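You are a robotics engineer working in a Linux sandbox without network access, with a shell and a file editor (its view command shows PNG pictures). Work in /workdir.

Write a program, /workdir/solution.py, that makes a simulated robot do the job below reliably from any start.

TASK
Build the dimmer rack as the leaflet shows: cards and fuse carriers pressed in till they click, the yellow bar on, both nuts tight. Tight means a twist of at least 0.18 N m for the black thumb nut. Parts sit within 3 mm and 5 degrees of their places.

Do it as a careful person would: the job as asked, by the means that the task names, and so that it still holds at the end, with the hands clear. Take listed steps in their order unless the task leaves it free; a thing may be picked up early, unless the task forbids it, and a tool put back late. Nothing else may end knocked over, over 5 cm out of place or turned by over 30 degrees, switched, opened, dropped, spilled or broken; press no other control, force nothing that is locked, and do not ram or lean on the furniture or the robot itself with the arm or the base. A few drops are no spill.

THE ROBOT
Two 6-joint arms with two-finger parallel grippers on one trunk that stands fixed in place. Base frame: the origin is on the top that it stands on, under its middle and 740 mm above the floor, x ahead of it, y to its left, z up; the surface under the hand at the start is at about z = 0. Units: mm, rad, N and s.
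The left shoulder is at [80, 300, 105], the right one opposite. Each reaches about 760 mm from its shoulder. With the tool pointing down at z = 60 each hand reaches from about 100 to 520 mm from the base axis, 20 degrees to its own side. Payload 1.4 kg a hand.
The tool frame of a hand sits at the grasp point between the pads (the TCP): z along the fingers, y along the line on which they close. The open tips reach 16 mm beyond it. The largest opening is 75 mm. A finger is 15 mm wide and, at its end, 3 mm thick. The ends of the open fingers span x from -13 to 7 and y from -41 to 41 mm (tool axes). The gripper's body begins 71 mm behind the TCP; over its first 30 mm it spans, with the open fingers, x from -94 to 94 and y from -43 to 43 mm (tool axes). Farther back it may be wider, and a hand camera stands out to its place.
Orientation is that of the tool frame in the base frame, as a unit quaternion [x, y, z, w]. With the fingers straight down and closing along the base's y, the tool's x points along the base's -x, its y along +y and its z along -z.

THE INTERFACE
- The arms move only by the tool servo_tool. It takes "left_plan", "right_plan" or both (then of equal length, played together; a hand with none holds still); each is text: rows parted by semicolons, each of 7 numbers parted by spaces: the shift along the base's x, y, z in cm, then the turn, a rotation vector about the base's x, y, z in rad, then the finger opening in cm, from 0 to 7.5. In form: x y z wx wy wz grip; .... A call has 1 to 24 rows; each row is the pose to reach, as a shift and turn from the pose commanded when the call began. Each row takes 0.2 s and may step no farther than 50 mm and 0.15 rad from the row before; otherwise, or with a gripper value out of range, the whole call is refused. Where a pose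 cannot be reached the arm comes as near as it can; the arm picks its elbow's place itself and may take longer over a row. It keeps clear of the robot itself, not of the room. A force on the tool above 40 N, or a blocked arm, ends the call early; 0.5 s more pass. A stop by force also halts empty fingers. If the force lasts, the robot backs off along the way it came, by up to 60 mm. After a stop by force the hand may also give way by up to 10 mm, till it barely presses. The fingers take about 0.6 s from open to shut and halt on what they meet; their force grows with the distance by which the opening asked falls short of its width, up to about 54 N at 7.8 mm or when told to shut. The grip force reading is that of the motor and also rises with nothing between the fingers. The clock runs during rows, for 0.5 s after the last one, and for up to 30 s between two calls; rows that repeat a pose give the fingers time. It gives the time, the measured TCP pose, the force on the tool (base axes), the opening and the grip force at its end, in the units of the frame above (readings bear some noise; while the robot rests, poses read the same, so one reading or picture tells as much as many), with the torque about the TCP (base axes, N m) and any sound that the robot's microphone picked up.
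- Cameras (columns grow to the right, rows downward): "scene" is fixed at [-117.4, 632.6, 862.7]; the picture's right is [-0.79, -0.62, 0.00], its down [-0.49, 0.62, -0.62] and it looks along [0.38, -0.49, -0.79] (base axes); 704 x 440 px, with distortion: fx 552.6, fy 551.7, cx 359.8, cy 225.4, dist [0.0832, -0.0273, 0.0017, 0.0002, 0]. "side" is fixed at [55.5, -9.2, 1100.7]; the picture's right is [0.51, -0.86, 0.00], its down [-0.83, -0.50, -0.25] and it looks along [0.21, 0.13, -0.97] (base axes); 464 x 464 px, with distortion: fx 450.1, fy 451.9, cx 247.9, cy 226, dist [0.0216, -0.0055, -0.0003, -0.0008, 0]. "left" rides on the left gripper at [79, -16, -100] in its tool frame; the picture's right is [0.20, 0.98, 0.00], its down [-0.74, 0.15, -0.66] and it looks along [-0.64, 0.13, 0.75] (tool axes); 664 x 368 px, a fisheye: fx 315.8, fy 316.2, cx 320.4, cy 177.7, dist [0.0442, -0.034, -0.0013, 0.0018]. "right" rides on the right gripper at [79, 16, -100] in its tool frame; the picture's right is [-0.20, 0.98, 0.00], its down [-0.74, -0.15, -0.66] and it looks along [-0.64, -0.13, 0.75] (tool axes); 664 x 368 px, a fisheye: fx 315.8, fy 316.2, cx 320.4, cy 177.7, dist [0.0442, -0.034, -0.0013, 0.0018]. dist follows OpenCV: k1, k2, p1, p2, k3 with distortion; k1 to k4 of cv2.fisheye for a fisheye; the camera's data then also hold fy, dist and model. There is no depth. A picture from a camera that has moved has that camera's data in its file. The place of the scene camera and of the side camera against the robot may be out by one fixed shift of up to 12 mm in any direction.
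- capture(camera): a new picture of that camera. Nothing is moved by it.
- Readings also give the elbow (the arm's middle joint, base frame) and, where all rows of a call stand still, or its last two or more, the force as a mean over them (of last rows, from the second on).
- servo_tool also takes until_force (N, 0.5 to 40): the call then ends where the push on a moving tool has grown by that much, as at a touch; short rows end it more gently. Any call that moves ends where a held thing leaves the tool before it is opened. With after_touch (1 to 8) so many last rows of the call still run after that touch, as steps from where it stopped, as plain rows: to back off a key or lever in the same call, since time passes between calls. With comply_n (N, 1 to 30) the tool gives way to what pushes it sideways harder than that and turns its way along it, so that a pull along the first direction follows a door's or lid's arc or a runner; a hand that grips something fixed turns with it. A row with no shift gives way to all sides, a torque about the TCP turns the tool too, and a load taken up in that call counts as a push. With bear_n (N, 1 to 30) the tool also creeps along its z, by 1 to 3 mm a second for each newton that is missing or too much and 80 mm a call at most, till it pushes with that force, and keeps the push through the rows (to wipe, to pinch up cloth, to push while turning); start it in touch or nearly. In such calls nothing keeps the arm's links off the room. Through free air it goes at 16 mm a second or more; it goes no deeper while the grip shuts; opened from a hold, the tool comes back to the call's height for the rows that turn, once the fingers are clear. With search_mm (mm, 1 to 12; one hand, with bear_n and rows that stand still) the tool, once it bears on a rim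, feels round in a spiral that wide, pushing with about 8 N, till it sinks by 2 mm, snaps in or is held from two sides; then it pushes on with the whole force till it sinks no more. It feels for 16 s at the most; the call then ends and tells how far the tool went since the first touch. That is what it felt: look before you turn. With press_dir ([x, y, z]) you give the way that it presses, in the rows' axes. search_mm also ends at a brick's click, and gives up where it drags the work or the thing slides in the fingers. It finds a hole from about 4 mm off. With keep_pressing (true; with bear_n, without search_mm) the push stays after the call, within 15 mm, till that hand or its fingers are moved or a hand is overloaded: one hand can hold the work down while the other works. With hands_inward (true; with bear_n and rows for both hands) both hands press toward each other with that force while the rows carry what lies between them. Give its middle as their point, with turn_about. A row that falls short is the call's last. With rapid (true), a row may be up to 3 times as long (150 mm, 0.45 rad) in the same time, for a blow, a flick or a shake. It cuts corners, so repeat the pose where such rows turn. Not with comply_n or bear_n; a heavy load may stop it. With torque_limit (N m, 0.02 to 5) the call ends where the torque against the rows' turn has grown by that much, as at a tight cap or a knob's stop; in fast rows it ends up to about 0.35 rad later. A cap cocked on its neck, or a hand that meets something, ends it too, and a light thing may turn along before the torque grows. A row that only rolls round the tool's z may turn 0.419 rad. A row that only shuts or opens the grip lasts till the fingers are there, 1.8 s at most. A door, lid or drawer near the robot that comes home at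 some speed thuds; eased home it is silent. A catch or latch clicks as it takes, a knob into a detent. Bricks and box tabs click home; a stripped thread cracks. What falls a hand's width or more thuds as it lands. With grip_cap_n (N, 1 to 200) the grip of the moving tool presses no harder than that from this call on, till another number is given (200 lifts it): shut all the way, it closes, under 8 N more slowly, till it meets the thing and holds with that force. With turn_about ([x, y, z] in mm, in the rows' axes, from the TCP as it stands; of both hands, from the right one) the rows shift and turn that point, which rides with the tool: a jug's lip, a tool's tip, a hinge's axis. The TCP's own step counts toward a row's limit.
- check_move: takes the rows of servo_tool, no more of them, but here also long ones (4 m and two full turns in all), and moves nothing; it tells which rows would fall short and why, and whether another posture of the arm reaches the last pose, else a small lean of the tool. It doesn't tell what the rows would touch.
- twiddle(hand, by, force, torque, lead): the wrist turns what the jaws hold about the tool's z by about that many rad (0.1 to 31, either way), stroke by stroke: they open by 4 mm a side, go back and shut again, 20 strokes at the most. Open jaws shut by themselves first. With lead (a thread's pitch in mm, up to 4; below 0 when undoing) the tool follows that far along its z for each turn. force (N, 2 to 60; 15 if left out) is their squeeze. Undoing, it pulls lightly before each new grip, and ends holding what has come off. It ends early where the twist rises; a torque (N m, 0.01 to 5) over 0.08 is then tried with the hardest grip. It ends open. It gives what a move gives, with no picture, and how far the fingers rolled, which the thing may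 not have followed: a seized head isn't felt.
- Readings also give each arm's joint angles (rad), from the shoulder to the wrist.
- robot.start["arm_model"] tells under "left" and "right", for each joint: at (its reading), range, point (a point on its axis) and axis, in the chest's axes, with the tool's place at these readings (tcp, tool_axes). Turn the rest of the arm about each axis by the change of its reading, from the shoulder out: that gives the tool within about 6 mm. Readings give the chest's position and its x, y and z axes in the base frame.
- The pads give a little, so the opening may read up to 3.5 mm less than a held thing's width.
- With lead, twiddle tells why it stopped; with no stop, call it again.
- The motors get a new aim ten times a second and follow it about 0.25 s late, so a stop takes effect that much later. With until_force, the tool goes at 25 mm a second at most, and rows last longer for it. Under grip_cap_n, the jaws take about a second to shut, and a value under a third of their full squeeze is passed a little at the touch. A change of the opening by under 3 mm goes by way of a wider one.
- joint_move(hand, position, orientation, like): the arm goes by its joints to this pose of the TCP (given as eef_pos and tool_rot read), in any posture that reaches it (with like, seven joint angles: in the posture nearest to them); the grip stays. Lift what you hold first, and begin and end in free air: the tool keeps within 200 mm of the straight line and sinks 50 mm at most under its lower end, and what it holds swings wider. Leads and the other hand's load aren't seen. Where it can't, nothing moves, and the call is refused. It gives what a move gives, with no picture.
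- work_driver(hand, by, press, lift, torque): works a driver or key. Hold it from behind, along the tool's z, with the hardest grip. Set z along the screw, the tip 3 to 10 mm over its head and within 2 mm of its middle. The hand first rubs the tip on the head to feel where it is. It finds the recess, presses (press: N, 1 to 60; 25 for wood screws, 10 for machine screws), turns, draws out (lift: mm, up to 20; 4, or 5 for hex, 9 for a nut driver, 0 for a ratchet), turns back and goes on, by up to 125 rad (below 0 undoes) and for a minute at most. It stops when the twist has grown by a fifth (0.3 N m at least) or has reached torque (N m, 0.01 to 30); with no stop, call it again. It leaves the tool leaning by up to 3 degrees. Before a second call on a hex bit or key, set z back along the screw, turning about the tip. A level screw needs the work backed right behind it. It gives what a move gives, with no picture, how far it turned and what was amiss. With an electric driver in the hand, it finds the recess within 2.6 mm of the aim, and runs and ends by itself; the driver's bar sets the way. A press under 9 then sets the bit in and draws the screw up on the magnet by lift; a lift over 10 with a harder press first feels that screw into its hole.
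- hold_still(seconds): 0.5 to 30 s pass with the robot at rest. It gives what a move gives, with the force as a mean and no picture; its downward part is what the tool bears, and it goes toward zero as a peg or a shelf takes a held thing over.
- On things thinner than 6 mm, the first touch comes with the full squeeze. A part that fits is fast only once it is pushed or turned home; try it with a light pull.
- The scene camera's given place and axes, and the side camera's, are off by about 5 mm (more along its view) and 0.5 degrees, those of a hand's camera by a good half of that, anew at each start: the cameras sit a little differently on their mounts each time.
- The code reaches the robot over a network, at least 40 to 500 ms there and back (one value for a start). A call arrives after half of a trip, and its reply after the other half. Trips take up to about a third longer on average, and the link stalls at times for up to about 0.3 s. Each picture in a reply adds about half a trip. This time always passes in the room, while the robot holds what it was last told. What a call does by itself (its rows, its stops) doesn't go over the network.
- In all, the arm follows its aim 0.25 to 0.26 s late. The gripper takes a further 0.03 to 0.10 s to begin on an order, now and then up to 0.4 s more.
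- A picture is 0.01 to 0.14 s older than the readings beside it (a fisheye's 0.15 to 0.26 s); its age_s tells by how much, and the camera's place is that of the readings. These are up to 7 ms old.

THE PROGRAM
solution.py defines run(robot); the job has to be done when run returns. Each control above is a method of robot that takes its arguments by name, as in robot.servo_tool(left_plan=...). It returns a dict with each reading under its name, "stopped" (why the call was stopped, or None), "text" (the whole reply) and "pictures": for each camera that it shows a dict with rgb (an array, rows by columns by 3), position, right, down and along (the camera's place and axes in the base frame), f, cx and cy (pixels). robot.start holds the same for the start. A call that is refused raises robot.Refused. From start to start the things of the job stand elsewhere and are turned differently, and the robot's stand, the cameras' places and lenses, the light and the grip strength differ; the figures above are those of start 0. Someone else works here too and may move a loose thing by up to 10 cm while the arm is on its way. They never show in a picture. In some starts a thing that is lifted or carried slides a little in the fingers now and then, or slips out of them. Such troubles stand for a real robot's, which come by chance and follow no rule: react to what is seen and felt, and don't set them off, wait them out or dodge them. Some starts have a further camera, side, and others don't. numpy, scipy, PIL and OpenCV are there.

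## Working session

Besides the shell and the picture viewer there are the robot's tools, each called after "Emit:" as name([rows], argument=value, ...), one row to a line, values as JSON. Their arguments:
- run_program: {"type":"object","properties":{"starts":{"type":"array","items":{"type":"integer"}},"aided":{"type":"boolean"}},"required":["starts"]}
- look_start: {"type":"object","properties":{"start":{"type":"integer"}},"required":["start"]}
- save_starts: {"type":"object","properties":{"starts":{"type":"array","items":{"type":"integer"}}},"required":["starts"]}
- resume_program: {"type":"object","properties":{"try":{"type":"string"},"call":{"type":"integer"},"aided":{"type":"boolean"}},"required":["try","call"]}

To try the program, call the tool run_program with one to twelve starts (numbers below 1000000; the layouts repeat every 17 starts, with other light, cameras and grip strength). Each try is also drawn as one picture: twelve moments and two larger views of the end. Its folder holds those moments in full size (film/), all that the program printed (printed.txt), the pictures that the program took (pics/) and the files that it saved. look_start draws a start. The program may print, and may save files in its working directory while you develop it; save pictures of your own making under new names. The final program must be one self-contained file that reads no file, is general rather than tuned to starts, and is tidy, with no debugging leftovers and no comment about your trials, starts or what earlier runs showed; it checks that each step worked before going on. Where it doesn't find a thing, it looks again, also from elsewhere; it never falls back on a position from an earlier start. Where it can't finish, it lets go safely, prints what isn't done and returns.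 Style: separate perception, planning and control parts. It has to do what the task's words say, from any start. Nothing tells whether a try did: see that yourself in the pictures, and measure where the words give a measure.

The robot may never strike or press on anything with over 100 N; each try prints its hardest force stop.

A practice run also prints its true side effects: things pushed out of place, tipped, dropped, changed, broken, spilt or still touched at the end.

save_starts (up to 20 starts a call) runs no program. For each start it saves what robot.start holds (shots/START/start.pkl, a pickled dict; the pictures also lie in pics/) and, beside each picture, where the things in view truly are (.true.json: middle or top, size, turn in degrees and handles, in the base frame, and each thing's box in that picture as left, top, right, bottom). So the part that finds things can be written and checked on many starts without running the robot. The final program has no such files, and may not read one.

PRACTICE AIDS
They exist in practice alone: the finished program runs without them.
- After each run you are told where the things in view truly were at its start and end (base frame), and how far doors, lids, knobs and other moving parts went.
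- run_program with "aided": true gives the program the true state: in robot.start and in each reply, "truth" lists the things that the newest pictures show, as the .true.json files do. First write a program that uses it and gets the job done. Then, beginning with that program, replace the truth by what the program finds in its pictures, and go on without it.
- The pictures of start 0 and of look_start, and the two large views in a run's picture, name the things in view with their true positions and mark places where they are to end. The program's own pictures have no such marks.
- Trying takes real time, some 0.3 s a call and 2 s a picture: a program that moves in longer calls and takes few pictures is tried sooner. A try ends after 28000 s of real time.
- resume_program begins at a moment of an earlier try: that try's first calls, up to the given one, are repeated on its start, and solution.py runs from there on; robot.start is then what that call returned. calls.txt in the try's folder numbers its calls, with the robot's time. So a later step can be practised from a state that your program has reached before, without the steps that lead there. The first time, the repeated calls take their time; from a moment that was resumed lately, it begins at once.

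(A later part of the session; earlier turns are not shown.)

Emit:
run_program(starts=[10201,10202,10203,10205,10207,10208,10210,10211,10213,10214,10215,10216])

```text
start 10201: the program ran to its end; ended at 1842 s after 783 calls; force stops 0; side effects: none; picture: runs/032_start10201/film.png
truly, at the start (base frame, mm): locking bar middle [255.0, 67.0, 23.0], turned -90.0 degrees; power card middle [461.0, -130.0, 20.0], turned -157.0 degrees; triac card middle [306.0, 122.0, 52.0], turned 104.0 degrees; control card middle [441.0, -430.0, 58.0], turned 81.0 degrees; triac card middle [189.0, -405.0, 16.0], turned 29.0 degrees; triac card middle [210.0, -143.0, 30.0], turned -9.0 degrees; fuse carrier middle [209.0, -357.0, 8.0], turned 21.0 degrees; fuse carrier middle [288.0, -583.0, 20.0], turned 171.0 degrees; fuse carrier middle [211.0, -570.0, 20.0], turned 124.0 degrees; black thumb nut middle [270.0, -630.0, 8.0], turned 45.0 degrees; black thumb nut middle [316.0, -487.0, 16.0], turned -99.0 degrees; scrap tray middle [245.0, 495.0, 13.0], turned -92.0 degrees; red thumb nut middle [375.0, 572.0, 83.0], turned -90.0 degrees; clamp bar middle [375.0, 670.0, 70.0], turned -90.0 degrees; burnt module middle [375.0, 670.0, 59.0], turned -90.0 degrees; heater controller block middle [375.0, 670.0, 43.0], turned -90.0 degrees
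truly, at the end (base frame, mm): locking bar middle [306.0, -185.0, 108.0], turned -90.0 degrees; power card middle [350.0, -125.0, 72.0], turned -90.0 degrees; triac card middle [350.0, -215.0, 72.0], turned -90.0 degrees; control card middle [350.0, -185.0, 72.0], turned -90.0 degrees; triac card middle [350.0, -245.0, 72.0], turned -90.0 degrees; triac card middle [350.0, -155.0, 72.0], turned -90.0 degrees; fuse carrier middle [262.0, -234.0, 50.0], turned -164.0 degrees; fuse carrier middle [262.0, -134.0, 50.0], turned -58.0 degrees; fuse carrier middle [262.0, -184.0, 50.0], turned -179.0 degrees; black thumb nut middle [306.0, -81.0, 121.0], turned 164.0 degrees; black thumb nut middle [306.0, -289.0, 121.0], turned -143.0 degrees; dimmer rack case middle [324.0, -185.0, 66.0], turned -90.0 degrees; rack kitting board middle [375.0, -185.0, 22.0], turned -90.0 degrees
The rack is built.

start 10202: the program ran to its end; ended at 1499 s after 670 calls; force stops 0; side effects: none; picture: runs/032_start10202/film.png
truly, at the start (base frame, mm): locking bar middle [255.0, 267.0, 23.0], turned -90.0 degrees; power card middle [216.0, 77.0, 31.0], turned -22.0 degrees; triac card middle [407.0, 346.0, 37.0], turned -85.0 degrees; control card middle [207.0, -129.0, 18.0], turned 16.0 degrees; triac card middle [472.0, -183.0, 20.0], turned -164.0 degrees; triac card middle [516.0, 230.0, 19.0], turned 129.0 degrees; fuse carrier middle [285.0, -377.0, 20.0], turned 73.0 degrees; fuse carrier middle [290.0, -426.0, 20.0], turned 15.0 degrees; fuse carrier middle [341.0, -385.0, 20.0], turned -118.0 degrees; black thumb nut middle [454.0, 105.0, 16.0], turned -25.0 degrees; black thumb nut middle [287.0, -139.0, 16.0], turned 27.0 degrees;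 dimmer rack case middle [325.0, 15.0, 66.0], turned -90.0 degrees; rack kitting board middle [375.0, 15.0, 22.0], turned -90.0 degrees; leaflet middle [668.0, 88.0, 133.0], turned -86.0 degrees; scrap tray middle [245.0, 695.0, 13.0], turned -92.0 degrees
truly, at the end (base frame, mm): locking bar middle [307.0, 15.0, 108.0], turned -90.0 degrees; power card middle [350.0, 75.0, 72.0], turned -90.0 degrees; triac card middle [350.0, 45.0, 72.0], turned -90.0 degrees; control card middle [350.0, 15.0, 72.0], turned -90.0 degrees; triac card middle [350.0, -45.0, 72.0], turned -90.0 degrees; triac card middle [350.0, -15.0, 72.0], turned -90.0 degrees; fuse carrier middle [262.0, -35.0, 50.0], turned 161.0 degrees; fuse carrier middle [263.0, 15.0, 50.0], turned 124.0 degrees; fuse carrier middle [263.0, 65.0, 50.0], turned -39.0 degrees; black thumb nut middle [307.0, 119.0, 121.0], turned -116.0 degrees; black thumb nut middle [306.0, -89.0, 121.0], turned -8.0 degrees
The rack is built.

start 10203: the program ran to its end; ended at 1547 s after 756 calls; force stops 0; side effects: none; picture: runs/032_start10203/film.png
truly, at the start (base frame, mm): locking bar middle [255.0, 318.0, 23.0], turned -89.0 degrees; power card middle [198.0, 279.0, 24.0], turned 134.0 degrees; triac card middle [412.0, 428.0, 30.0], turned -90.0 degrees; control card middle [162.0, -250.0, 9.0], turned -178.0 degrees; triac card middle [456.0, -98.0, 38.0], turned -80.0 degrees; triac card middle [208.0, 182.0, 25.0], turned -31.0 degrees; fuse carrier middle [221.0, -346.0, 20.0], turned 154.0 degrees; fuse carrier middle [282.0, -173.0, 28.0], turned 132.0 degrees; fuse carrier middle [333.0, -256.0, 28.0], turned -136.0 degrees; black thumb nut middle [400.0, -275.0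, 16.0], turned -163.0 degrees; black thumb nut middle [441.0, -9.0, 16.0], turned 58.0 degrees; dimmer rack case middle [325.0, 65.0, 66.0], turned -90.0 degrees; rack kitting board middle [375.0, 65.0, 22.0], turned -90.0 degrees; leaflet middle [656.0, 150.0, 133.0], turned -93.0 degrees
truly, at the end (base frame, mm): locking bar middle [305.0, 66.0, 108.0], turned -90.0 degrees; power card middle [350.0, 125.0, 72.0], turned -90.0 degrees; triac card middle [350.0, 5.0, 72.0], turned -90.0 degrees; control card middle [350.0, 65.0, 72.0], turned -90.0 degrees; triac card middle [350.0, 95.0, 72.0], turned -90.0 degrees; triac card middle [350.0, 35.0, 72.0], turned -90.0 degrees; fuse carrier middle [262.0, 16.0, 50.0], turned -71.0 degrees; fuse carrier middle [262.0, 66.0, 50.0], turned 174.0 degrees; fuse carrier middle [262.0, 116.0, 50.0], turned -86.0 degrees; black thumb nut middle [306.0, 169.0, 121.0], turned -141.0 degrees; black thumb nut middle [306.0, -39.0, 121.0], turned 51.0 degrees
The rack is built.

start 10205: the program ran to its end; ended at 1484 s after 686 calls; force stops 0; side effects: none; picture: runs/032_start10205/film.png
truly, at the start (base frame, mm): locking bar middle [255.0, 367.0, 23.0], turned -90.0 degrees; power card middle [377.0, 400.0, 35.0], turned -99.0 degrees; triac card middle [344.0, 473.0, 20.0], turned -82.0 degrees; control card middle [419.0, -65.0, 44.0], turned -100.0 degrees; triac card middle [175.0, -78.0, 15.0], turned 46.0 degrees; triac card middle [370.0, 304.0, 60.0], turned -90.0 degrees; fuse carrier middle [214.0, 71.0, 20.0], turned -80.0 degrees; fuse carrier middle [195.0, -277.0, 20.0], turned -143.0 degrees; fuse carrier middle [352.0, -33.0, 16.0], turned -132.0 degrees; black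 thumb nut middle [437.0, -190.0, 16.0], turned -26.0 degrees; black thumb nut middle [376.0, -214.0, 16.0], turned -10.0 degrees; dimmer rack case middle [325.0, 115.0, 66.0], turned -90.0 degrees; rack kitting board middle [375.0, 115.0, 22.0], turned -90.0 degrees; leaflet middle [661.0, 44.0, 133.0], turned -86.0 degrees
truly, at the end (base frame, mm): locking bar middle [307.0, 116.0, 108.0], turned -90.0 degrees; power card middle [350.0, 175.0, 72.0], turned -90.0 degrees; triac card middle [350.0, 55.0, 72.0], turned -90.0 degrees; control card middle [350.0, 115.0, 72.0], turned -90.0 degrees; triac card middle [350.0, 85.0, 72.0], turned -90.0 degrees; triac card middle [350.0, 145.0, 72.0], turned -90.0 degrees; fuse carrier middle [262.0, 165.0, 50.0], turned -98.0 degrees; fuse carrier middle [262.0, 115.0, 50.0], turned -144.0 degrees; fuse carrier middle [262.0, 65.0, 50.0], turned 14.0 degrees; black thumb nut middle [306.0, 11.0, 121.0], turned -43.0 degrees; black thumb nut middle [307.0, 219.0, 121.0], turned 107.0 degrees; dimmer rack case middle [324.0, 115.0, 66.0], turned -90.0 degrees
The rack is built.

start 10207: the program ran to its end; ended at 1490 s after 701 calls; force stops 0; side effects: none; picture: runs/032_start10207/film.png
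truly, at the start (base frame, mm): locking bar middle [255.0, 367.0, 23.0], turned -89.0 degrees; power card middle [224.0, 210.0, 25.0], turned -5.0 degrees; triac card middle [370.0, 424.0, 60.0], turned -90.0 degrees; control card middle [441.0, -203.0, 16.0], turned -93.0 degrees; triac card middle [173.0, -58.0, 15.0], turned -21.0 degrees; triac card middle [498.0, 114.0, 19.0], turned 91.0 degrees; fuse carrier middle [320.0, -171.0, 28.0], turned 17.0 degrees; fuse carrier middle [461.0, -75.0, 28.0], turned -77.0 degrees; fuse carrier middle [375.0, -250.0, 28.0], turned -112.0 degrees; black thumb nut middle [320.0, -229.0, 16.0], turned -55.0 degrees; black thumb nut middle [314.0, -47.0, 16.0], turned 68.0 degrees; dimmer rack case middle [325.0, 115.0, 66.0], turned -90.0 degrees; rack kitting board middle [375.0, 115.0, 22.0], turned -90.0 degrees; leaflet middle [641.0, 69.0, 133.0], turned -90.0 degrees
truly, at the end (base frame, mm): locking bar middle [307.0, 116.0, 108.0], turned -90.0 degrees; power card middle [350.0, 175.0, 72.0], turned -90.0 degrees; triac card middle [350.0, 145.0, 72.0], turned -90.0 degrees; control card middle [350.0, 115.0, 72.0], turned -90.0 degrees; triac card middle [350.0, 85.0, 72.0], turned -90.0 degrees; triac card middle [350.0, 55.0, 72.0], turned -90.0 degrees; fuse carrier middle [263.0, 115.0, 50.0], turned 18.0 degrees; fuse carrier middle [263.0, 65.0, 50.0], turned -41.0 degrees; fuse carrier middle [263.0, 165.0, 50.0], turned -45.0 degrees; black thumb nut middle [307.0, 11.0, 121.0], turned -30.0 degrees; black thumb nut middle [307.0, 219.0, 121.0], turned 25.0 degrees; dimmer rack case middle [325.0, 115.0, 66.0], turned -90.0 degrees
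The rack is built.

start 10208: the program ran to its end; ended at 5614 s after 1823 calls; force stops 0; side effects: rack nut2 on the floor; picture: runs/032_start10208/film.png
truly, at the start (base frame, mm): locking bar middle [205.0, 367.0, 23.0], turned -90.0 degrees; power card middle [385.0, 304.0, 58.0], turned 126.0 degrees; triac card middle [267.0, 493.0, 19.0], turned -65.0 degrees; control card middle [139.0, -147.0, 14.0], turned 6.0 degrees; triac card middle [447.0, 26.0, 16.0], turned 169.0 degrees; triac card middle [164.0, 449.0, 28.0], turned -10.0 degrees; fuse carrier middle [253.0, -298.0, 20.0], turned 83.0 degrees; fuse carrier middle [149.0, -46.0, 8.0], turned -96.0 degrees; fuse carrier middle [203.0, -136.0, 29.0], turned -148.0 degrees; black thumb nut middle [104.0, 12.0, 8.0], turned -100.0 degrees; black thumb nut middle [96.0, -45.0, 8.0], turned -146.0 degrees; dimmer rack case middle [275.0, 115.0, 66.0], turned -90.0 degrees; rack kitting board middle [325.0, 115.0, 22.0], turned -90.0 degrees; leaflet middle [625.0, 155.0, 133.0], turned -90.0 degrees
truly, at the end (base frame, mm): locking bar middle [256.0, 116.0, 108.0], turned -90.0 degrees; power card middle [300.0, 175.0, 72.0], turned -90.0 degrees; triac card middle [300.0, 145.0, 72.0], turned -90.0 degrees; control card middle [300.0, 115.0, 72.0], turned -90.0 degrees; triac card middle [300.0, 85.0, 73.0], turned -90.0 degrees; triac card middle [300.0, 55.0, 72.0], turned -90.0 degrees; fuse carrier middle [212.0, 165.0, 50.0], turned -171.0 degrees; fuse carrier middle [213.0, 65.0, 50.0], turned -114.0 degrees; fuse carrier middle [212.0, 115.0, 50.0], turned -56.0 degrees; black thumb nut middle [256.0, 219.0, 121.0], turned -178.0 degrees; black thumb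 nut middle [-934.0, 1618.0, -727.0], turned 115.0 degrees; dimmer rack case middle [274.0, 115.0, 66.0], turned -90.0 degrees
Not done: nut 2

start 10210: the program ran to its end; ended at 1791 s after 790 calls; force stops 0; side effects: none; picture: runs/032_start10210/film.png
truly, at the start (base frame, mm): locking bar middle [258.0, 268.0, 23.0], turned -88.0 degrees; power card middle [210.0, 183.0, 19.0], turned 12.0 degrees; triac card middle [446.0, 421.0, 17.0], turned -127.0 degrees; control card middle [197.0, -286.0, 25.0], turned -1.0 degrees; triac card middle [192.0, -110.0, 20.0], turned 63.0 degrees; triac card middle [497.0, 113.0, 20.0], turned 7.0 degrees; fuse carrier middle [228.0, -407.0, 20.0], turned 110.0 degrees; fuse carrier middle [189.0, -83.0, 8.0], turned -63.0 degrees; fuse carrier middle [447.0, -172.0, 28.0], turned 128.0 degrees; black thumb nut middle [172.0, 17.0, 8.0], turned 145.0 degrees; black thumb nut middle [299.0, -228.0, 16.0], turned 110.0 degrees; dimmer rack case middle [325.0, 15.0, 66.0], turned -90.0 degrees; rack kitting board middle [375.0, 15.0, 22.0], turned -90.0 degrees; leaflet middle [644.0, 29.0, 133.0], turned -90.0 degrees; scrap tray middle [245.0, 695.0, 13.0], turned -92.0 degrees
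truly, at the end (base frame, mm): locking bar middle [306.0, 16.0, 108.0], turned -90.0 degrees; power card middle [350.0, 75.0, 73.0], turned -90.0 degrees; triac card middle [350.0, -15.0, 72.0], turned -90.0 degrees; control card middle [350.0, 15.0, 72.0], turned -90.0 degrees; triac card middle [350.0, 45.0, 72.0], turned -90.0 degrees; triac card middle [350.0, -45.0, 72.0], turned -90.0 degrees; fuse carrier middle [263.0, 65.0, 50.0], turned -124.0 degrees; fuse carrier middle [262.0, -35.0, 50.0], turned 175.0 degrees; fuse carrier middle [262.0, 15.0, 50.0], turned -137.0 degrees; black thumb nut middle [307.0, 119.0, 121.0], turned 13.0 degrees; black thumb nut middle [306.0, -89.0, 121.0], turned 170.0 degrees
The rack is built.

start 10211: the program ran to its end; ended at 1473 s after 684 calls; force stops 0; side effects: none; picture: runs/032_start10211/film.png
truly, at the start (base frame, mm): locking bar middle [255.0, 67.0, 23.0], turned -90.0 degrees; power card middle [141.0, 141.0, 12.0], turned 111.0 degrees; triac card middle [226.0, -28.0, 25.0], turned -11.0 degrees; control card middle [146.0, -242.0, 9.0], turned -156.0 degrees; triac card middle [504.0, -360.0, 20.0], turned -22.0 degrees; triac card middle [370.0, 4.0, 60.0], turned -90.0 degrees; fuse carrier middle [274.0, -621.0, 20.0], turned 110.0 degrees; fuse carrier middle [285.0, -340.0, 28.0], turned -126.0 degrees; fuse carrier middle [176.0, -358.0, 20.0], turned -104.0 degrees; black thumb nut middle [468.0, -454.0, 16.0], turned 82.0 degrees; black thumb nut middle [350.0, -360.0, 16.0], turned -143.0 degrees; dimmer rack case middle [325.0, -185.0, 66.0], turned -90.0 degrees; rack kitting board middle [375.0, -185.0, 22.0], turned -90.0 degrees; scrap tray middle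 [245.0, 495.0, 13.0], turned -92.0 degrees; red thumb nut middle [375.0, 572.0, 83.0], turned -90.0 degrees; leaflet middle [668.0, -153.0, 133.0], turned -87.0 degrees
truly, at the end (base frame, mm): locking bar middle [306.0, -185.0, 108.0], turned -91.0 degrees; power card middle [350.0, -125.0, 72.0], turned -90.0 degrees; triac card middle [350.0, -215.0, 72.0], turned -90.0 degrees; control card middle [350.0, -184.0, 73.0], turned -90.0 degrees; triac card middle [350.0, -245.0, 72.0], turned -90.0 degrees; triac card middle [350.0, -155.0, 72.0], turned -90.0 degrees; fuse carrier middle [262.0, -134.0, 50.0], turned 168.0 degrees; fuse carrier middle [262.0, -184.0, 50.0], turned 83.0 degrees; fuse carrier middle [262.0, -234.0, 50.0], turned -120.0 degrees; black thumb nut middle [306.0, -288.0, 121.0], turned 28.0 degrees; black thumb nut middle [306.0, -80.0, 121.0], turned -77.0 degrees; dimmer rack case middle [324.0, -184.0, 66.0], turned -90.0 degrees
The rack is built.

start 10213: the program ran to its end; ended at 1710 s after 789 calls; force stops 0; side effects: none; picture: runs/032_start10213/film.png
truly, at the start (base frame, mm): locking bar middle [255.0, 167.0, 23.0], turned -90.0 degrees; power card middle [354.0, 119.0, 34.0], turned -11.0 degrees; triac card middle [358.0, 294.0, 11.0], turned -109.0 degrees; control card middle [369.0, -382.0, 16.0], turned -127.0 degrees; triac card middle [370.0, -276.0, 60.0], turned -90.0 degrees; triac card middle [169.0, -13.0, 12.0], turned -93.0 degrees; fuse carrier middle [168.0, -465.0, 20.0], turned 32.0 degrees; fuse carrier middle [271.0, -467.0, 11.0], turned -20.0 degrees; fuse carrier middle [207.0, -227.0, 20.0], turned -123.0 degrees; black thumb nut middle [114.0, -214.0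, 8.0], turned 6.0 degrees; black thumb nut middle [237.0, -409.0, 16.0], turned 174.0 degrees; dimmer rack case middle [325.0, -85.0, 66.0], turned -90.0 degrees; rack kitting board middle [375.0, -85.0, 22.0], turned -90.0 degrees; leaflet middle [654.0, -128.0, 133.0], turned -92.0 degrees; scrap tray middle [245.0, 595.0, 13.0], turned -92.0 degrees; red thumb nut middle [375.0, 672.0, 83.0], turned -90.0 degrees
truly, at the end (base frame, mm): locking bar middle [306.0, -85.0, 108.0], turned -90.0 degrees; power card middle [350.0, -25.0, 72.0], turned -90.0 degrees; triac card middle [350.0, -145.0, 72.0], turned -90.0 degrees; control card middle [350.0, -85.0, 72.0], turned -90.0 degrees; triac card middle [350.0, -55.0, 72.0], turned -90.0 degrees; triac card middle [350.0, -115.0, 72.0], turned -90.0 degrees; fuse carrier middle [263.0, -35.0, 50.0], turned -166.0 degrees; fuse carrier middle [262.0, -135.0, 50.0], turned 152.0 degrees; fuse carrier middle [262.0, -85.0, 50.0], turned -42.0 degrees; black thumb nut middle [307.0, 19.0, 121.0], turned -102.0 degrees; black thumb nut middle [306.0, -189.0, 121.0], turned -118.0 degrees; dimmer rack case middle [324.0, -85.0, 66.0], turned -90.0 degrees
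The rack is built.

start 10214: the program ran to its end; ended at 1793 s after 697 calls; force stops 0; side effects: none; picture: runs/032_start10214/film.png
truly, at the start (base frame, mm): locking bar middle [205.0, 217.0, 23.0], turned -90.0 degrees; power card middle [302.0, 285.0, 34.0], turned -168.0 degrees; triac card middle [107.0, 190.0, 61.0], turned -136.0 degrees; control card middle [415.0, -320.0, 16.0], turned -16.0 degrees; triac card middle [320.0, -226.0, 60.0], turned -90.0 degrees; triac card middle [452.0, -7.0, 19.0], turned 95.0 degrees; fuse carrier middle [114.0, -74.0, 20.0], turned 43.0 degrees; fuse carrier middle [315.0, -343.0, 28.0], turned -21.0 degrees; fuse carrier middle [126.0, -212.0, 20.0], turned 148.0 degrees; black thumb nut middle [164.0, -343.0, 11.0], turned -42.0 degrees; black thumb nut middle [179.0, -215.0, 16.0], turned -143.0 degrees; dimmer rack case middle [275.0, -35.0, 66.0], turned -90.0 degrees; rack kitting board middle [325.0, -35.0, 22.0], turned -90.0 degrees; leaflet middle [609.0, -54.0, 133.0], turned -86.0 degrees; scrap tray middle [195.0, 645.0, 13.0], turned -92.0 degrees
truly, at the end (base frame, mm): locking bar middle [256.0, -35.0, 108.0], turned -90.0 degrees; power card middle [300.0, 25.0, 72.0], turned -90.0 degrees; triac card middle [300.0, -65.0, 72.0], turned -90.0 degrees; control card middle [300.0, -35.0, 72.0], turned -90.0 degrees; triac card middle [300.0, -5.0, 72.0], turned -90.0 degrees; triac card middle [300.0, -95.0, 72.0], turned -90.0 degrees; fuse carrier middle [213.0, 15.0, 50.0], turned 35.0 degrees; fuse carrier middle [213.0, -35.0, 50.0], turned 82.0 degrees; fuse carrier middle [212.0, -85.0, 50.0], turned -137.0 degrees; black thumb nut middle [256.0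, -139.0, 121.0], turned 168.0 degrees; black thumb nut middle [257.0, 69.0, 121.0], turned -178.0 degrees
The rack is built.

start 10215: the program ran to its end; ended at 1846 s after 760 calls; force stops 0; side effects: none; picture: runs/032_start10215/film.png
truly, at the start (base frame, mm): locking bar middle [255.0, 267.0, 23.0], turned -90.0 degrees; power card middle [456.0, 211.0, 42.0], turned -153.0 degrees; triac card middle [450.0, 259.0, 43.0], turned 44.0 degrees; control card middle [449.0, -212.0, 37.0], turned 169.0 degrees; triac card middle [317.0, -471.0, 12.0], turned -67.0 degrees; triac card middle [412.0, 379.0, 27.0], turned -91.0 degrees; fuse carrier middle [230.0, -209.0, 28.0], turned -18.0 degrees; fuse carrier middle [174.0, -296.0, 20.0], turned -114.0 degrees; fuse carrier middle [178.0, -119.0, 20.0], turned -30.0 degrees; black thumb nut middle [465.0, -47.0, 16.0], turned 71.0 degrees; black thumb nut middle [384.0, -328.0, 16.0], turned -141.0 degrees; dimmer rack case middle [325.0, 15.0, 66.0], turned -90.0 degrees; rack kitting board middle [375.0, 15.0, 22.0], turned -90.0 degrees; leaflet middle [669.0, -93.0, 133.0], turned -87.0 degrees; scrap tray middle [245.0, 695.0, 13.0], turned -92.0 degrees
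truly, at the end (base frame, mm): locking bar middle [307.0, 16.0, 108.0], turned -90.0 degrees; power card middle [350.0, 75.0, 72.0], turned -90.0 degrees; triac card middle [350.0, 45.0, 72.0], turned -90.0 degrees; control card middle [350.0, 15.0, 72.0], turned -90.0 degrees; triac card middle [350.0, -45.0, 72.0], turned -90.0 degrees; triac card middle [350.0, -15.0, 72.0], turned -90.0 degrees; fuse carrier middle [262.0, 15.0, 50.0], turned 35.0 degrees; fuse carrier middle [262.0, -35.0, 50.0], turned 75.0 degrees; fuse carrier middle [262.0, 65.0, 50.0], turned -28.0 degrees; black thumb nut middle [306.0, -89.0, 121.0], turned 66.0 degrees; black thumb nut middle [306.0, 119.0, 121.0], turned -68.0 degrees
The rack is built.

start 10216: the program ran to its end; ended at 1513 s after 688 calls; force stops 0; side effects: none; picture: runs/032_start10216/film.png
truly, at the start (base frame, mm): locking bar middle [255.0, 317.0, 23.0], turned -90.0 degrees; power card middle [370.0, 314.0, 60.0], turned -90.0 degrees; triac card middle [416.0, 405.0, 37.0], turned -91.0 degrees; control card middle [384.0, -77.0, 56.0], turned -90.0 degrees; triac card middle [398.0, -203.0, 36.0], turned -158.0 degrees; triac card middle [422.0, 255.0, 48.0], turned 167.0 degrees; fuse carrier middle [242.0, -128.0, 28.0], turned -74.0 degrees; fuse carrier middle [207.0, -232.0, 20.0], turned -172.0 degrees; fuse carrier middle [199.0, -67.0, 20.0], turned -86.0 degrees; black thumb nut middle [346.0, -292.0, 16.0], turned -99.0 degrees; black thumb nut middle [225.0, -327.0, 9.0], turned -152.0 degrees; dimmer rack case middle [325.0, 65.0, 66.0], turned -90.0 degrees; rack kitting board middle [375.0, 65.0, 22.0], turned -90.0 degrees; leaflet middle [652.0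, 21.0, 133.0], turned -90.0 degrees
truly, at the end (base frame, mm): locking bar middle [306.0, 65.0, 108.0], turned -90.0 degrees; power card middle [350.0, 125.0, 72.0], turned -90.0 degrees; triac card middle [350.0, 35.0, 72.0], turned -90.0 degrees; control card middle [350.0, 65.0, 72.0], turned -90.0 degrees; triac card middle [350.0, 95.0, 72.0], turned -90.0 degrees; triac card middle [350.0, 5.0, 72.0], turned -90.0 degrees; fuse carrier middle [262.0, 65.0, 50.0], turned -47.0 degrees; fuse carrier middle [262.0, 15.0, 50.0], turned -83.0 degrees; fuse carrier middle [263.0, 115.0, 50.0], turned -97.0 degrees; black thumb nut middle [306.0, -39.0, 121.0], turned -98.0 degrees; black thumb nut middle [307.0, 169.0, 121.0], turned 23.0 degrees
The rack is built.
```

```bash
cd /workdir; cmp solution.py dev/old/solution_032.py && cmp solution.py runs/032_start10208/solution.py && echo same; cat runs/032_start10208/printed.txt | tail -5; ls runs/032_start10208/film; ls runs/032_start10208/pics | wc -l; ls runs/032_start10208/pics | grep png | sed -n '150,260p' | tr '\n' ' '; cat tmp/sh.py tmp/sh2.py; sed -n 600,604p runs/032_start10208/calls.txt
```

```text
same
Not done: nut 2
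00_0s.png
01_86s.png
02_223s.png
03_560s.png
04_955s.png
05_1313s.png
06_1805s.png
07_2529s.png
08_3330s.png
09_4112s.png
10_4840s.png
11_5614s.png
1310
1277_left.png 1279_right.png 1281_right.png 1283_right.png 1285_left.png 1288_right.png 1291_left.png 1294_right.png 1296_left.png 129_left.png 1300_right.png 1302_left.png 1305_left.png 1309_left.png 1312_left.png 1314_left.png 1318_right.png 1321_left.png 1323_right.png 1325_left.png 1327_right.png 1330_left.png 1333_right.png 1335_right.png 1337_left.png 1339_left.png 1342_right.png 1344_left.png 1346_right.png 1348_right.png 1350_right.png 1352_left.png 1355_left.png 1358_right.png 135_left.png 1361_left.png 1364_left.png 1367_left.png 1369_left.png 1371_left.png 1373_left.png 1377_left.png 1379_left.png 1382_left.png 1385_left.png 1388_left.png 1390_left.png 1393_left.png 1396_left.png 1398_left.png 139_left.png 1400_right.png 1402_left.png 1404_right.png 1406_right.png 1408_right.png 1410_left.png 1413_left.png 1417_left.png 1419_left.png 1421_right.png 1424_right.png 1426_left.png 1429_left.png 142_right.png 1431_left.png 1433_left.png 1435_right.png 1438_right.png 1440_right.png 1443_right.png 1445_left.png 1447_right.png 1450_right.png 1453_right.png 1455_left.png 1457_left.png 1459_left.png 1461_right.png 1464_left.png 1467_left.png 1469_left.png 1471_left.png 1474_left.png 1476_right.png 1478_left.png 1480_left.png 1483_right.png 1486_right.png 1489_left.png 1491_right.png 1493_right.png 1496_right.png 1498_right.png 1501_left.png 1504_right.png 1506_left.png 1508_left.png 1510_left.png 1512_left.png 1515_right.png 1517_left.png 1520_left.png 1522_left.png 1524_left.png 1526_left.png 1528_left.png 152_right.png 1531_left.png 1534_right.png 1536_left.png import sys,glob,cv2,numpy as np
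run,a,b,st=sys.argv[1],int(sys.argv[2]),int(sys.argv[3]),int(sys.argv[4])
fs=[f for f in sorted(glob.glob(f'/workdir/runs/{run}/pics/*.png')) if 'left' in f or 'right' in f][2:]
print(len(fs));fs=fs[a:b:st] if b else fs[a::st]
ims=[]
for f in fs:
    im=cv2.imread(f)[::-1,::-1];im=cv2.resize((255*(im/255)**.8).astype(np.uint8),None,fx=.72,fy=.72,interpolation=cv2.INTER_AREA);cv2.putText(im,f.split('/')[-1][:-4],(5,20),0,.6,(0,255,255),2);ims.append(im)
while len(ims)%4: ims.append(ims[0]*0)
cv2.imwrite('/workdir/tmp/a.png',np.vstack([np.hstack(ims[i:i+4]) for i in range(0,len(ims),4)]))
import sys,glob,cv2,numpy as np
run,a,b=sys.argv[1],int(sys.argv[2]),int(sys.argv[3])
fs=[f for f in sorted(glob.glob(f'/workdir/runs/{run}/pics/*.png')) if 'left' in f or 'right' in f][2:][a:b]
ims=[]
for f in fs:
    im=cv2.imread(f)[::-1,::-1];im=cv2.resize((255*(im/255)**.8).astype(np.uint8),None,fx=.36,fy=.36,interpolation=cv2.INTER_AREA);cv2.putText(im,f.split('/')[-1][:5],(3,14),0,.5,(0,255,255),2);ims.append(im)
while len(ims)%8: ims.append(ims[0]*0)
cv2.imwrite('/workdir/tmp/a.png',np.vstack([np.hstack(ims[i:i+8]) for i in range(0,len(ims),8)]))
600 1299.7 s servo_tool
601 1299.8 s capture
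602 1304.7 s servo_tool
603 1304.8 s capture
604 1307.8 s servo_tool
```

View /workdir/runs/032_start10208/film.png

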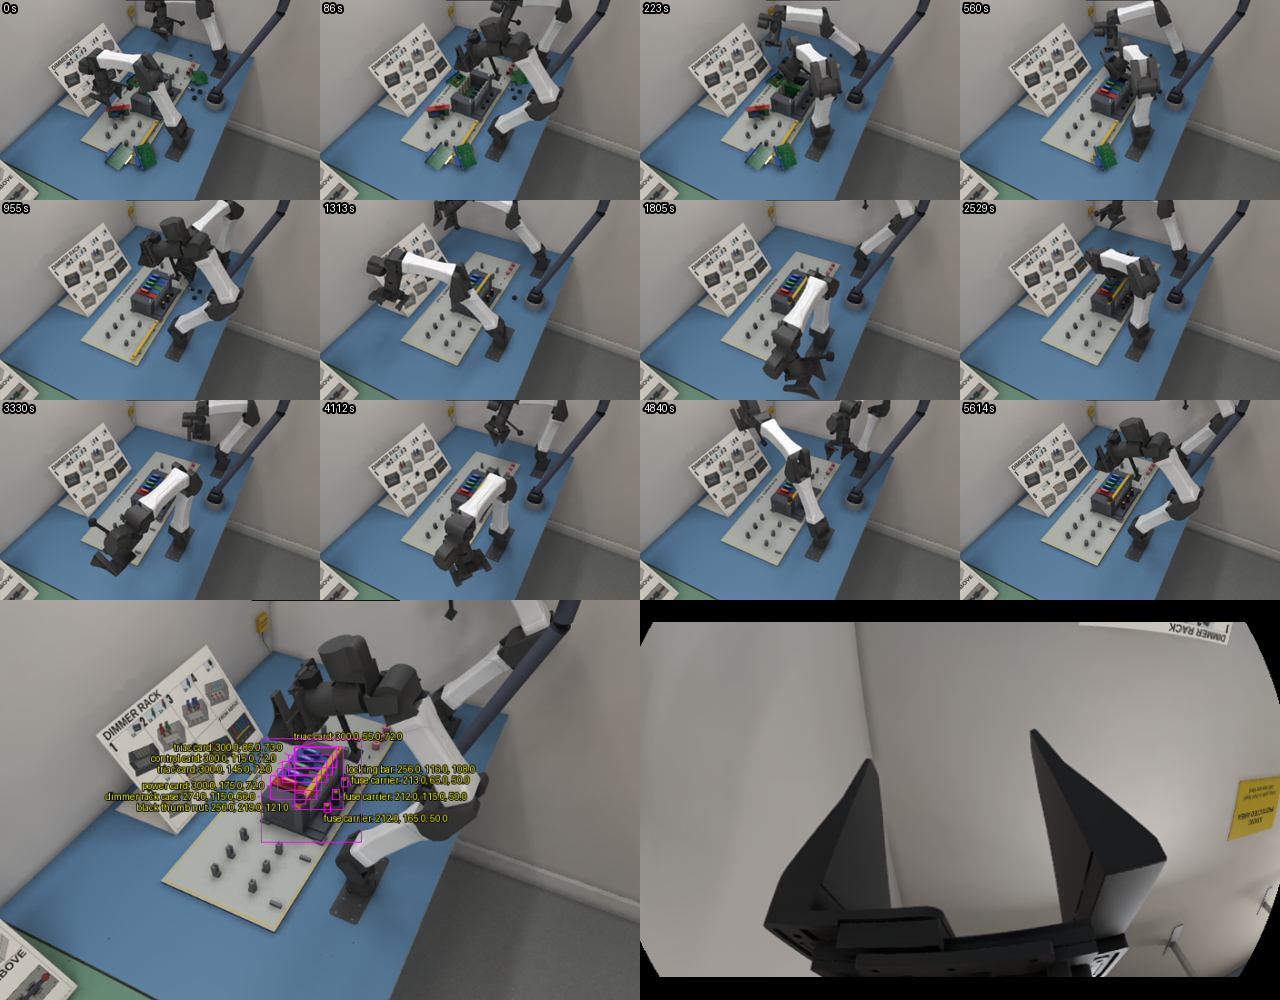

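```bash
cd /workdir; cat > tmp/sh3.py <<'E'
import sys,glob,cv2,numpy as np
run,a,b=sys.argv[1],int(sys.argv[2]),int(sys.argv[3]);s=float(sys.argv[4]);n=int(sys.argv[5])
fs=[(int(f.split('/')[-1].split('_')[0]),f) for f in glob.glob(f'/workdir/runs/{run}/pics/*.png') if 'left' in f or 'right' in f]
fs=[f for k,f in sorted(fs) if a<=k<=b];ims=[]
for f in fs:
    im=cv2.imread(f)[::-1,::-1];im=cv2.resize((255*(im/255)**.8).astype(np.uint8),None,fx=s,fy=s,interpolation=cv2.INTER_AREA);cv2.putText(im,f.split('/')[-1][:5],(3,14),0,.5,(0,255,255),2);ims.append(im)
while len(ims)%n: ims.append(ims[0]*0)
cv2.imwrite('/workdir/tmp/a.png',np.vstack([np.hstack(ims[i:i+n]) for i in range(0,len(ims),n)]))
E
python3 tmp/sh3.py 032_start10208 505 600 0.5 5; sed -n 520,585p runs/032_start10208/calls.txt | awk '{printf "%s:%s:%s ",$1,$2,substr($4,1,1)}'
```

```text
520:1100.9:s 521:1101.1:c 522:1103.3:s 523:1104.5:s 524:1105.8:s 525:1107.0:s 526:1109.1:s 527:1110.3:s 528:1111.5:s 529:1112.8:s 530:1114.4:s 531:1116.5:s 532:1116.6:c 533:1123.1:s 534:1126.2:s 535:1131.3:s 536:1131.4:c 537:1131.7:c 538:1134.8:s 539:1134.9:c 540:1135.2:c 541:1138.3:s 542:1138.5:c 543:1138.8:c 544:1144.7:s 545:1145.9:s 546:1146.0:c 547:1146.3:c 548:1148.0:s 549:1149.4:s 550:1149.5:c 551:1149.8:c 552:1152.7:s 553:1155.6:s 554:1155.7:c 555:1159.9:s 556:1165.0:s 557:1165.1:c 558:1169.4:s 559:1171.9:s 560:1172.0:c 561:1179.4:s 562:1179.5:c 563:1184.8:s 564:1188.9:s 565:1189.0:c 566:1193.8:s 567:1198.1:s 568:1198.2:c 569:1202.9:s 570:1206.8:s 571:1206.9:c 572:1220.2:s 573:1220.4:c 574:1225.0:s 575:1225.1:c 576:1231.0:s 577:1232.8:s 578:1232.9:c 579:1235.1:s 580:1235.3:c 581:1237.3:s 582:1237.4:c 583:1243.3:s 584:1247.1:s 585:1247.3:c 
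```

View /workdir/tmp/a.png

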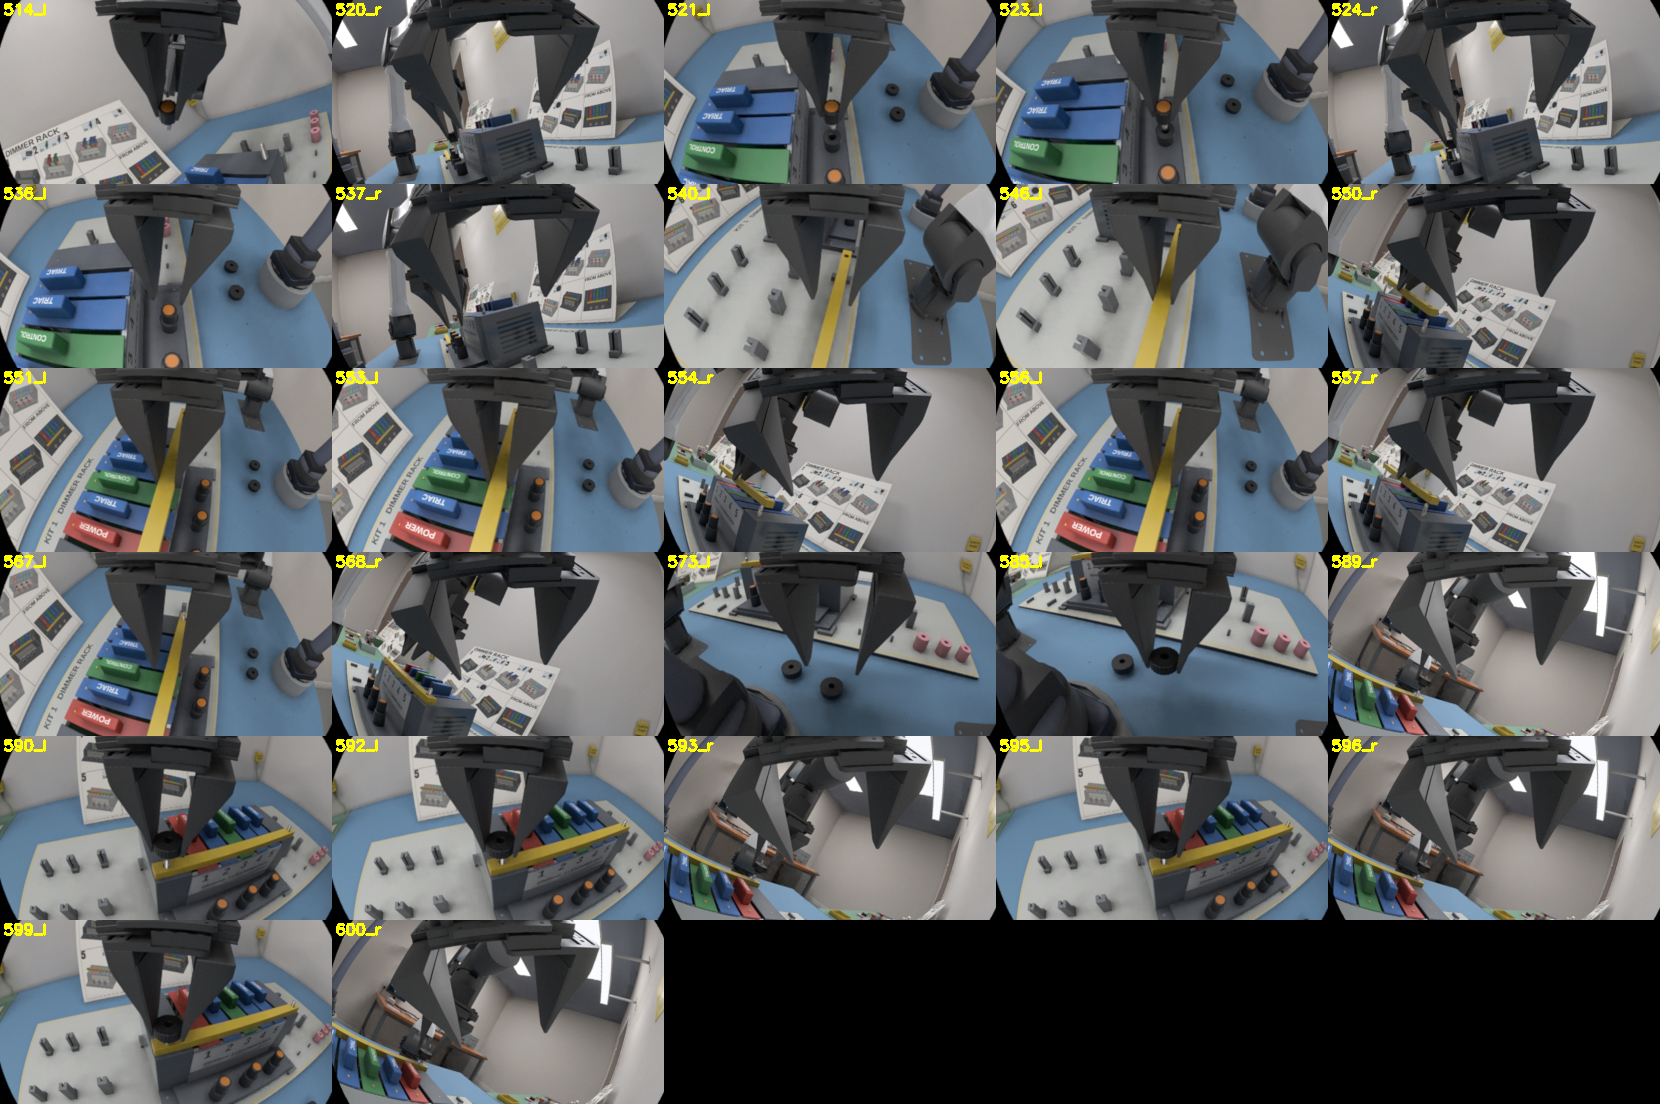

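```bash
cd /workdir; python3 tmp/sh3.py 032_start10208 601 735 0.5 5
```

```text
(no output)
```

View /workdir/tmp/a.png

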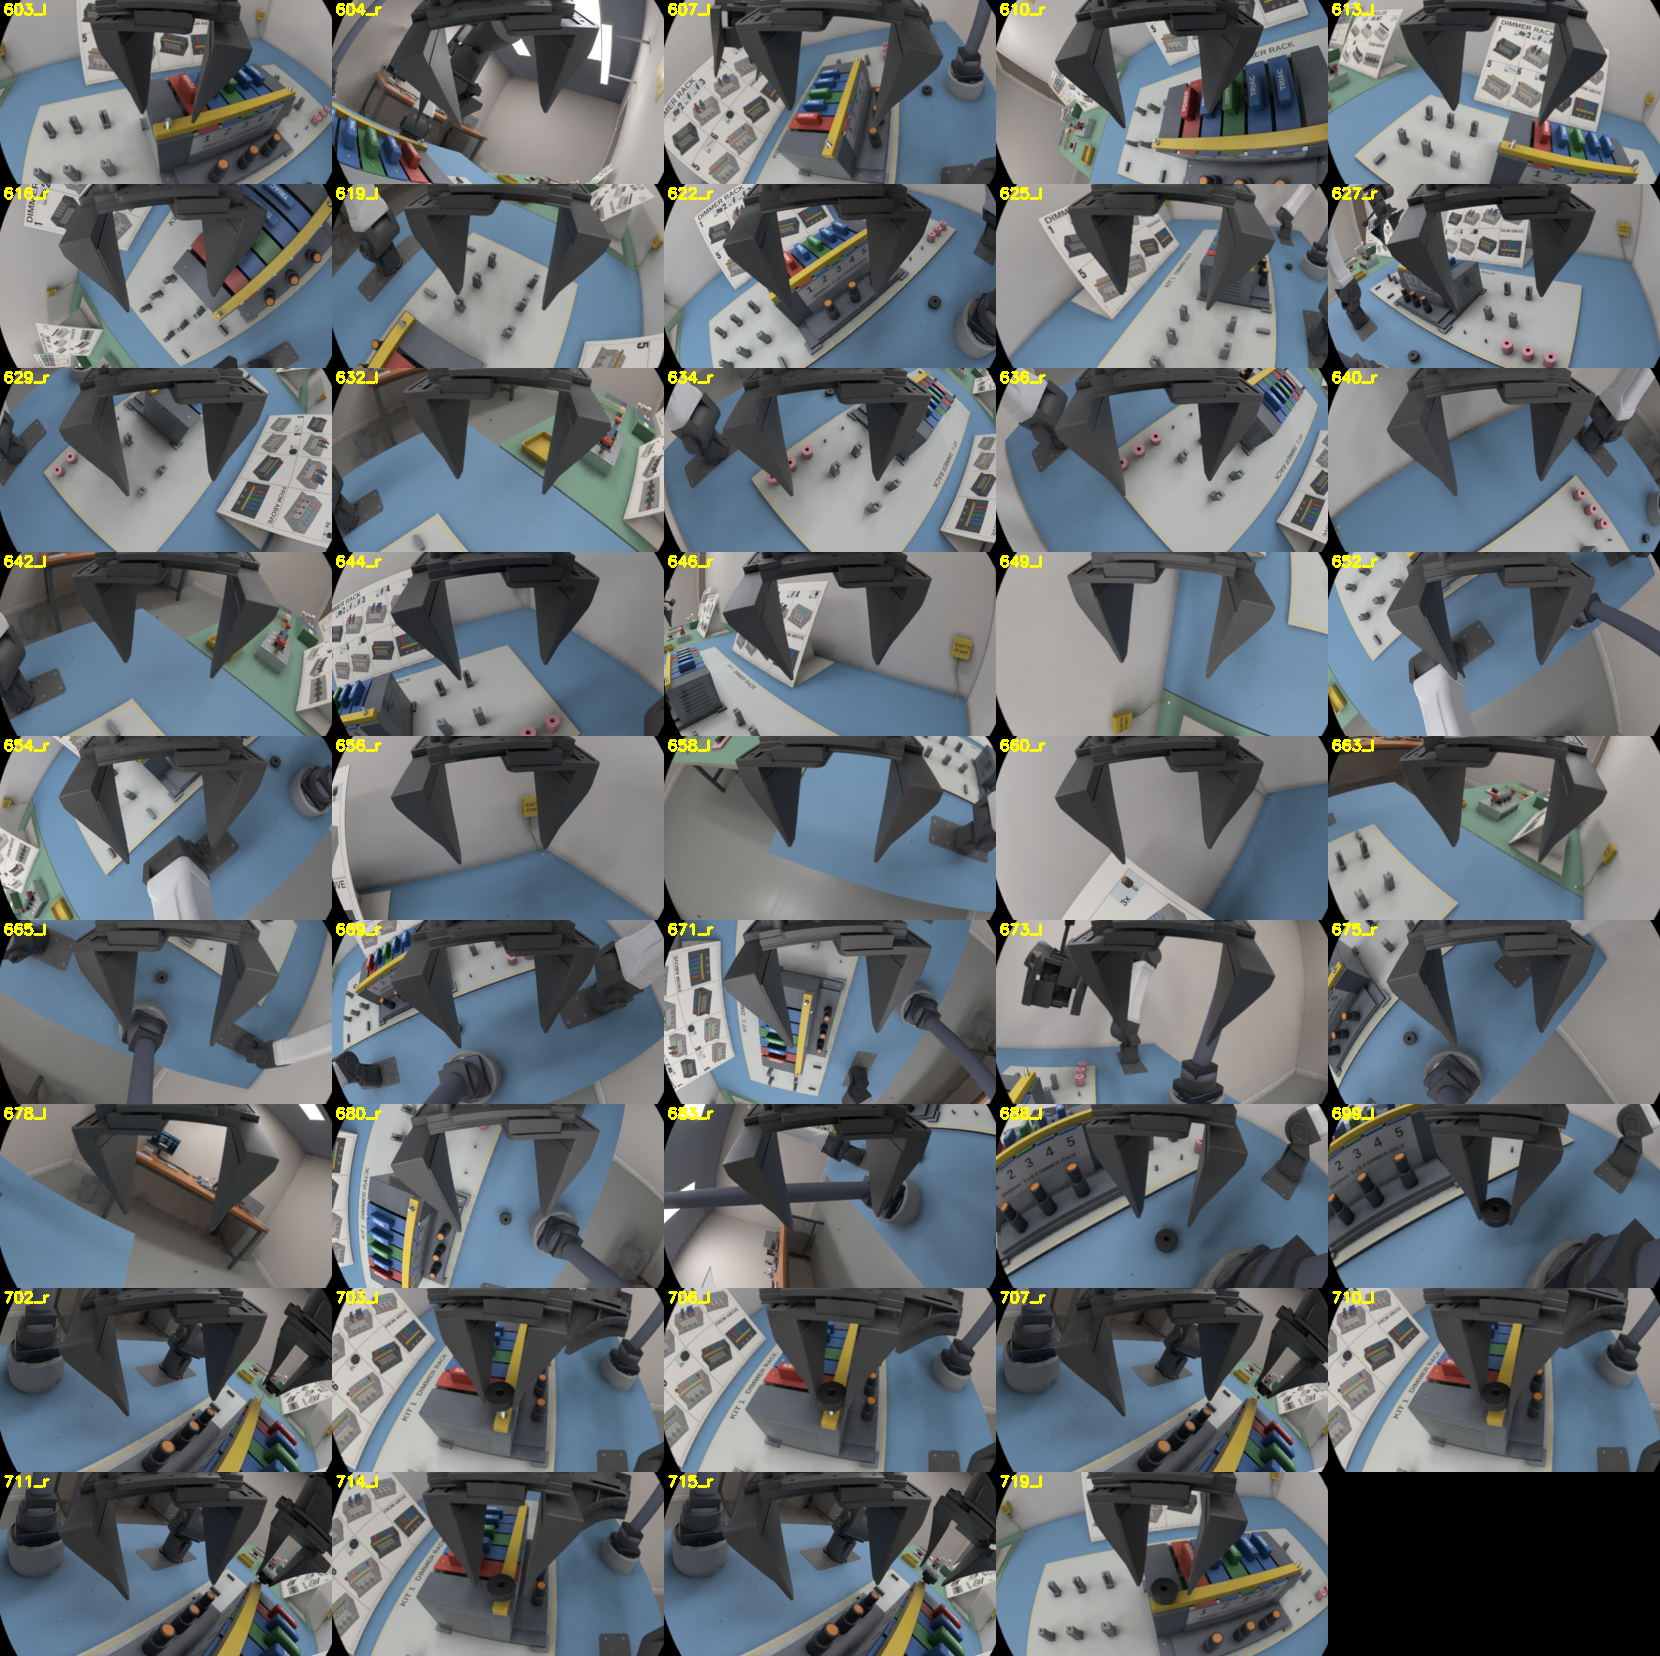

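```bash
cd /workdir; python3 - <<'E'
import cv2,numpy as np
def g(n,box,s):
    im=cv2.imread('runs/032_start10208/pics/%s.png'%n)[::-1,::-1];im=(255*(im/255)**.6).astype(np.uint8)
    x,y=box;im=cv2.resize(im[y:y+130,x:x+130],None,fx=3.2,fy=3.2,interpolation=cv2.INTER_CUBIC);cv2.putText(im,n,(3,16),0,.6,(0,255,255),2);return im
rows=[[g(n,(270,160),3) for n in('595_left','599_left','603_left','710_left')],[g(n,(120,195),3) for n in('596_right','600_right','604_right')]+[g('714_left',(270,170),3)]]
cv2.imwrite('tmp/a.png',np.vstack([np.hstack(r) for r in rows]))
E
sed -n 586,604p runs/032_start10208/calls.txt | tr '\n' ';'
```

```text
586 1249.3 s servo_tool;587 1249.4 s capture;588 1254.0 s servo_tool;589 1254.2 s capture;590 1274.1 s servo_tool;591 1274.2 s capture;592 1280.0 s servo_tool;593 1281.8 s servo_tool;594 1282.0 s capture;595 1286.9 s servo_tool;596 1291.5 s servo_tool;597 1291.7 s capture;598 1294.6 s servo_tool;599 1294.7 s capture;600 1299.7 s servo_tool;601 1299.8 s capture;602 1304.7 s servo_tool;603 1304.8 s capture;604 1307.8 s servo_tool;
```

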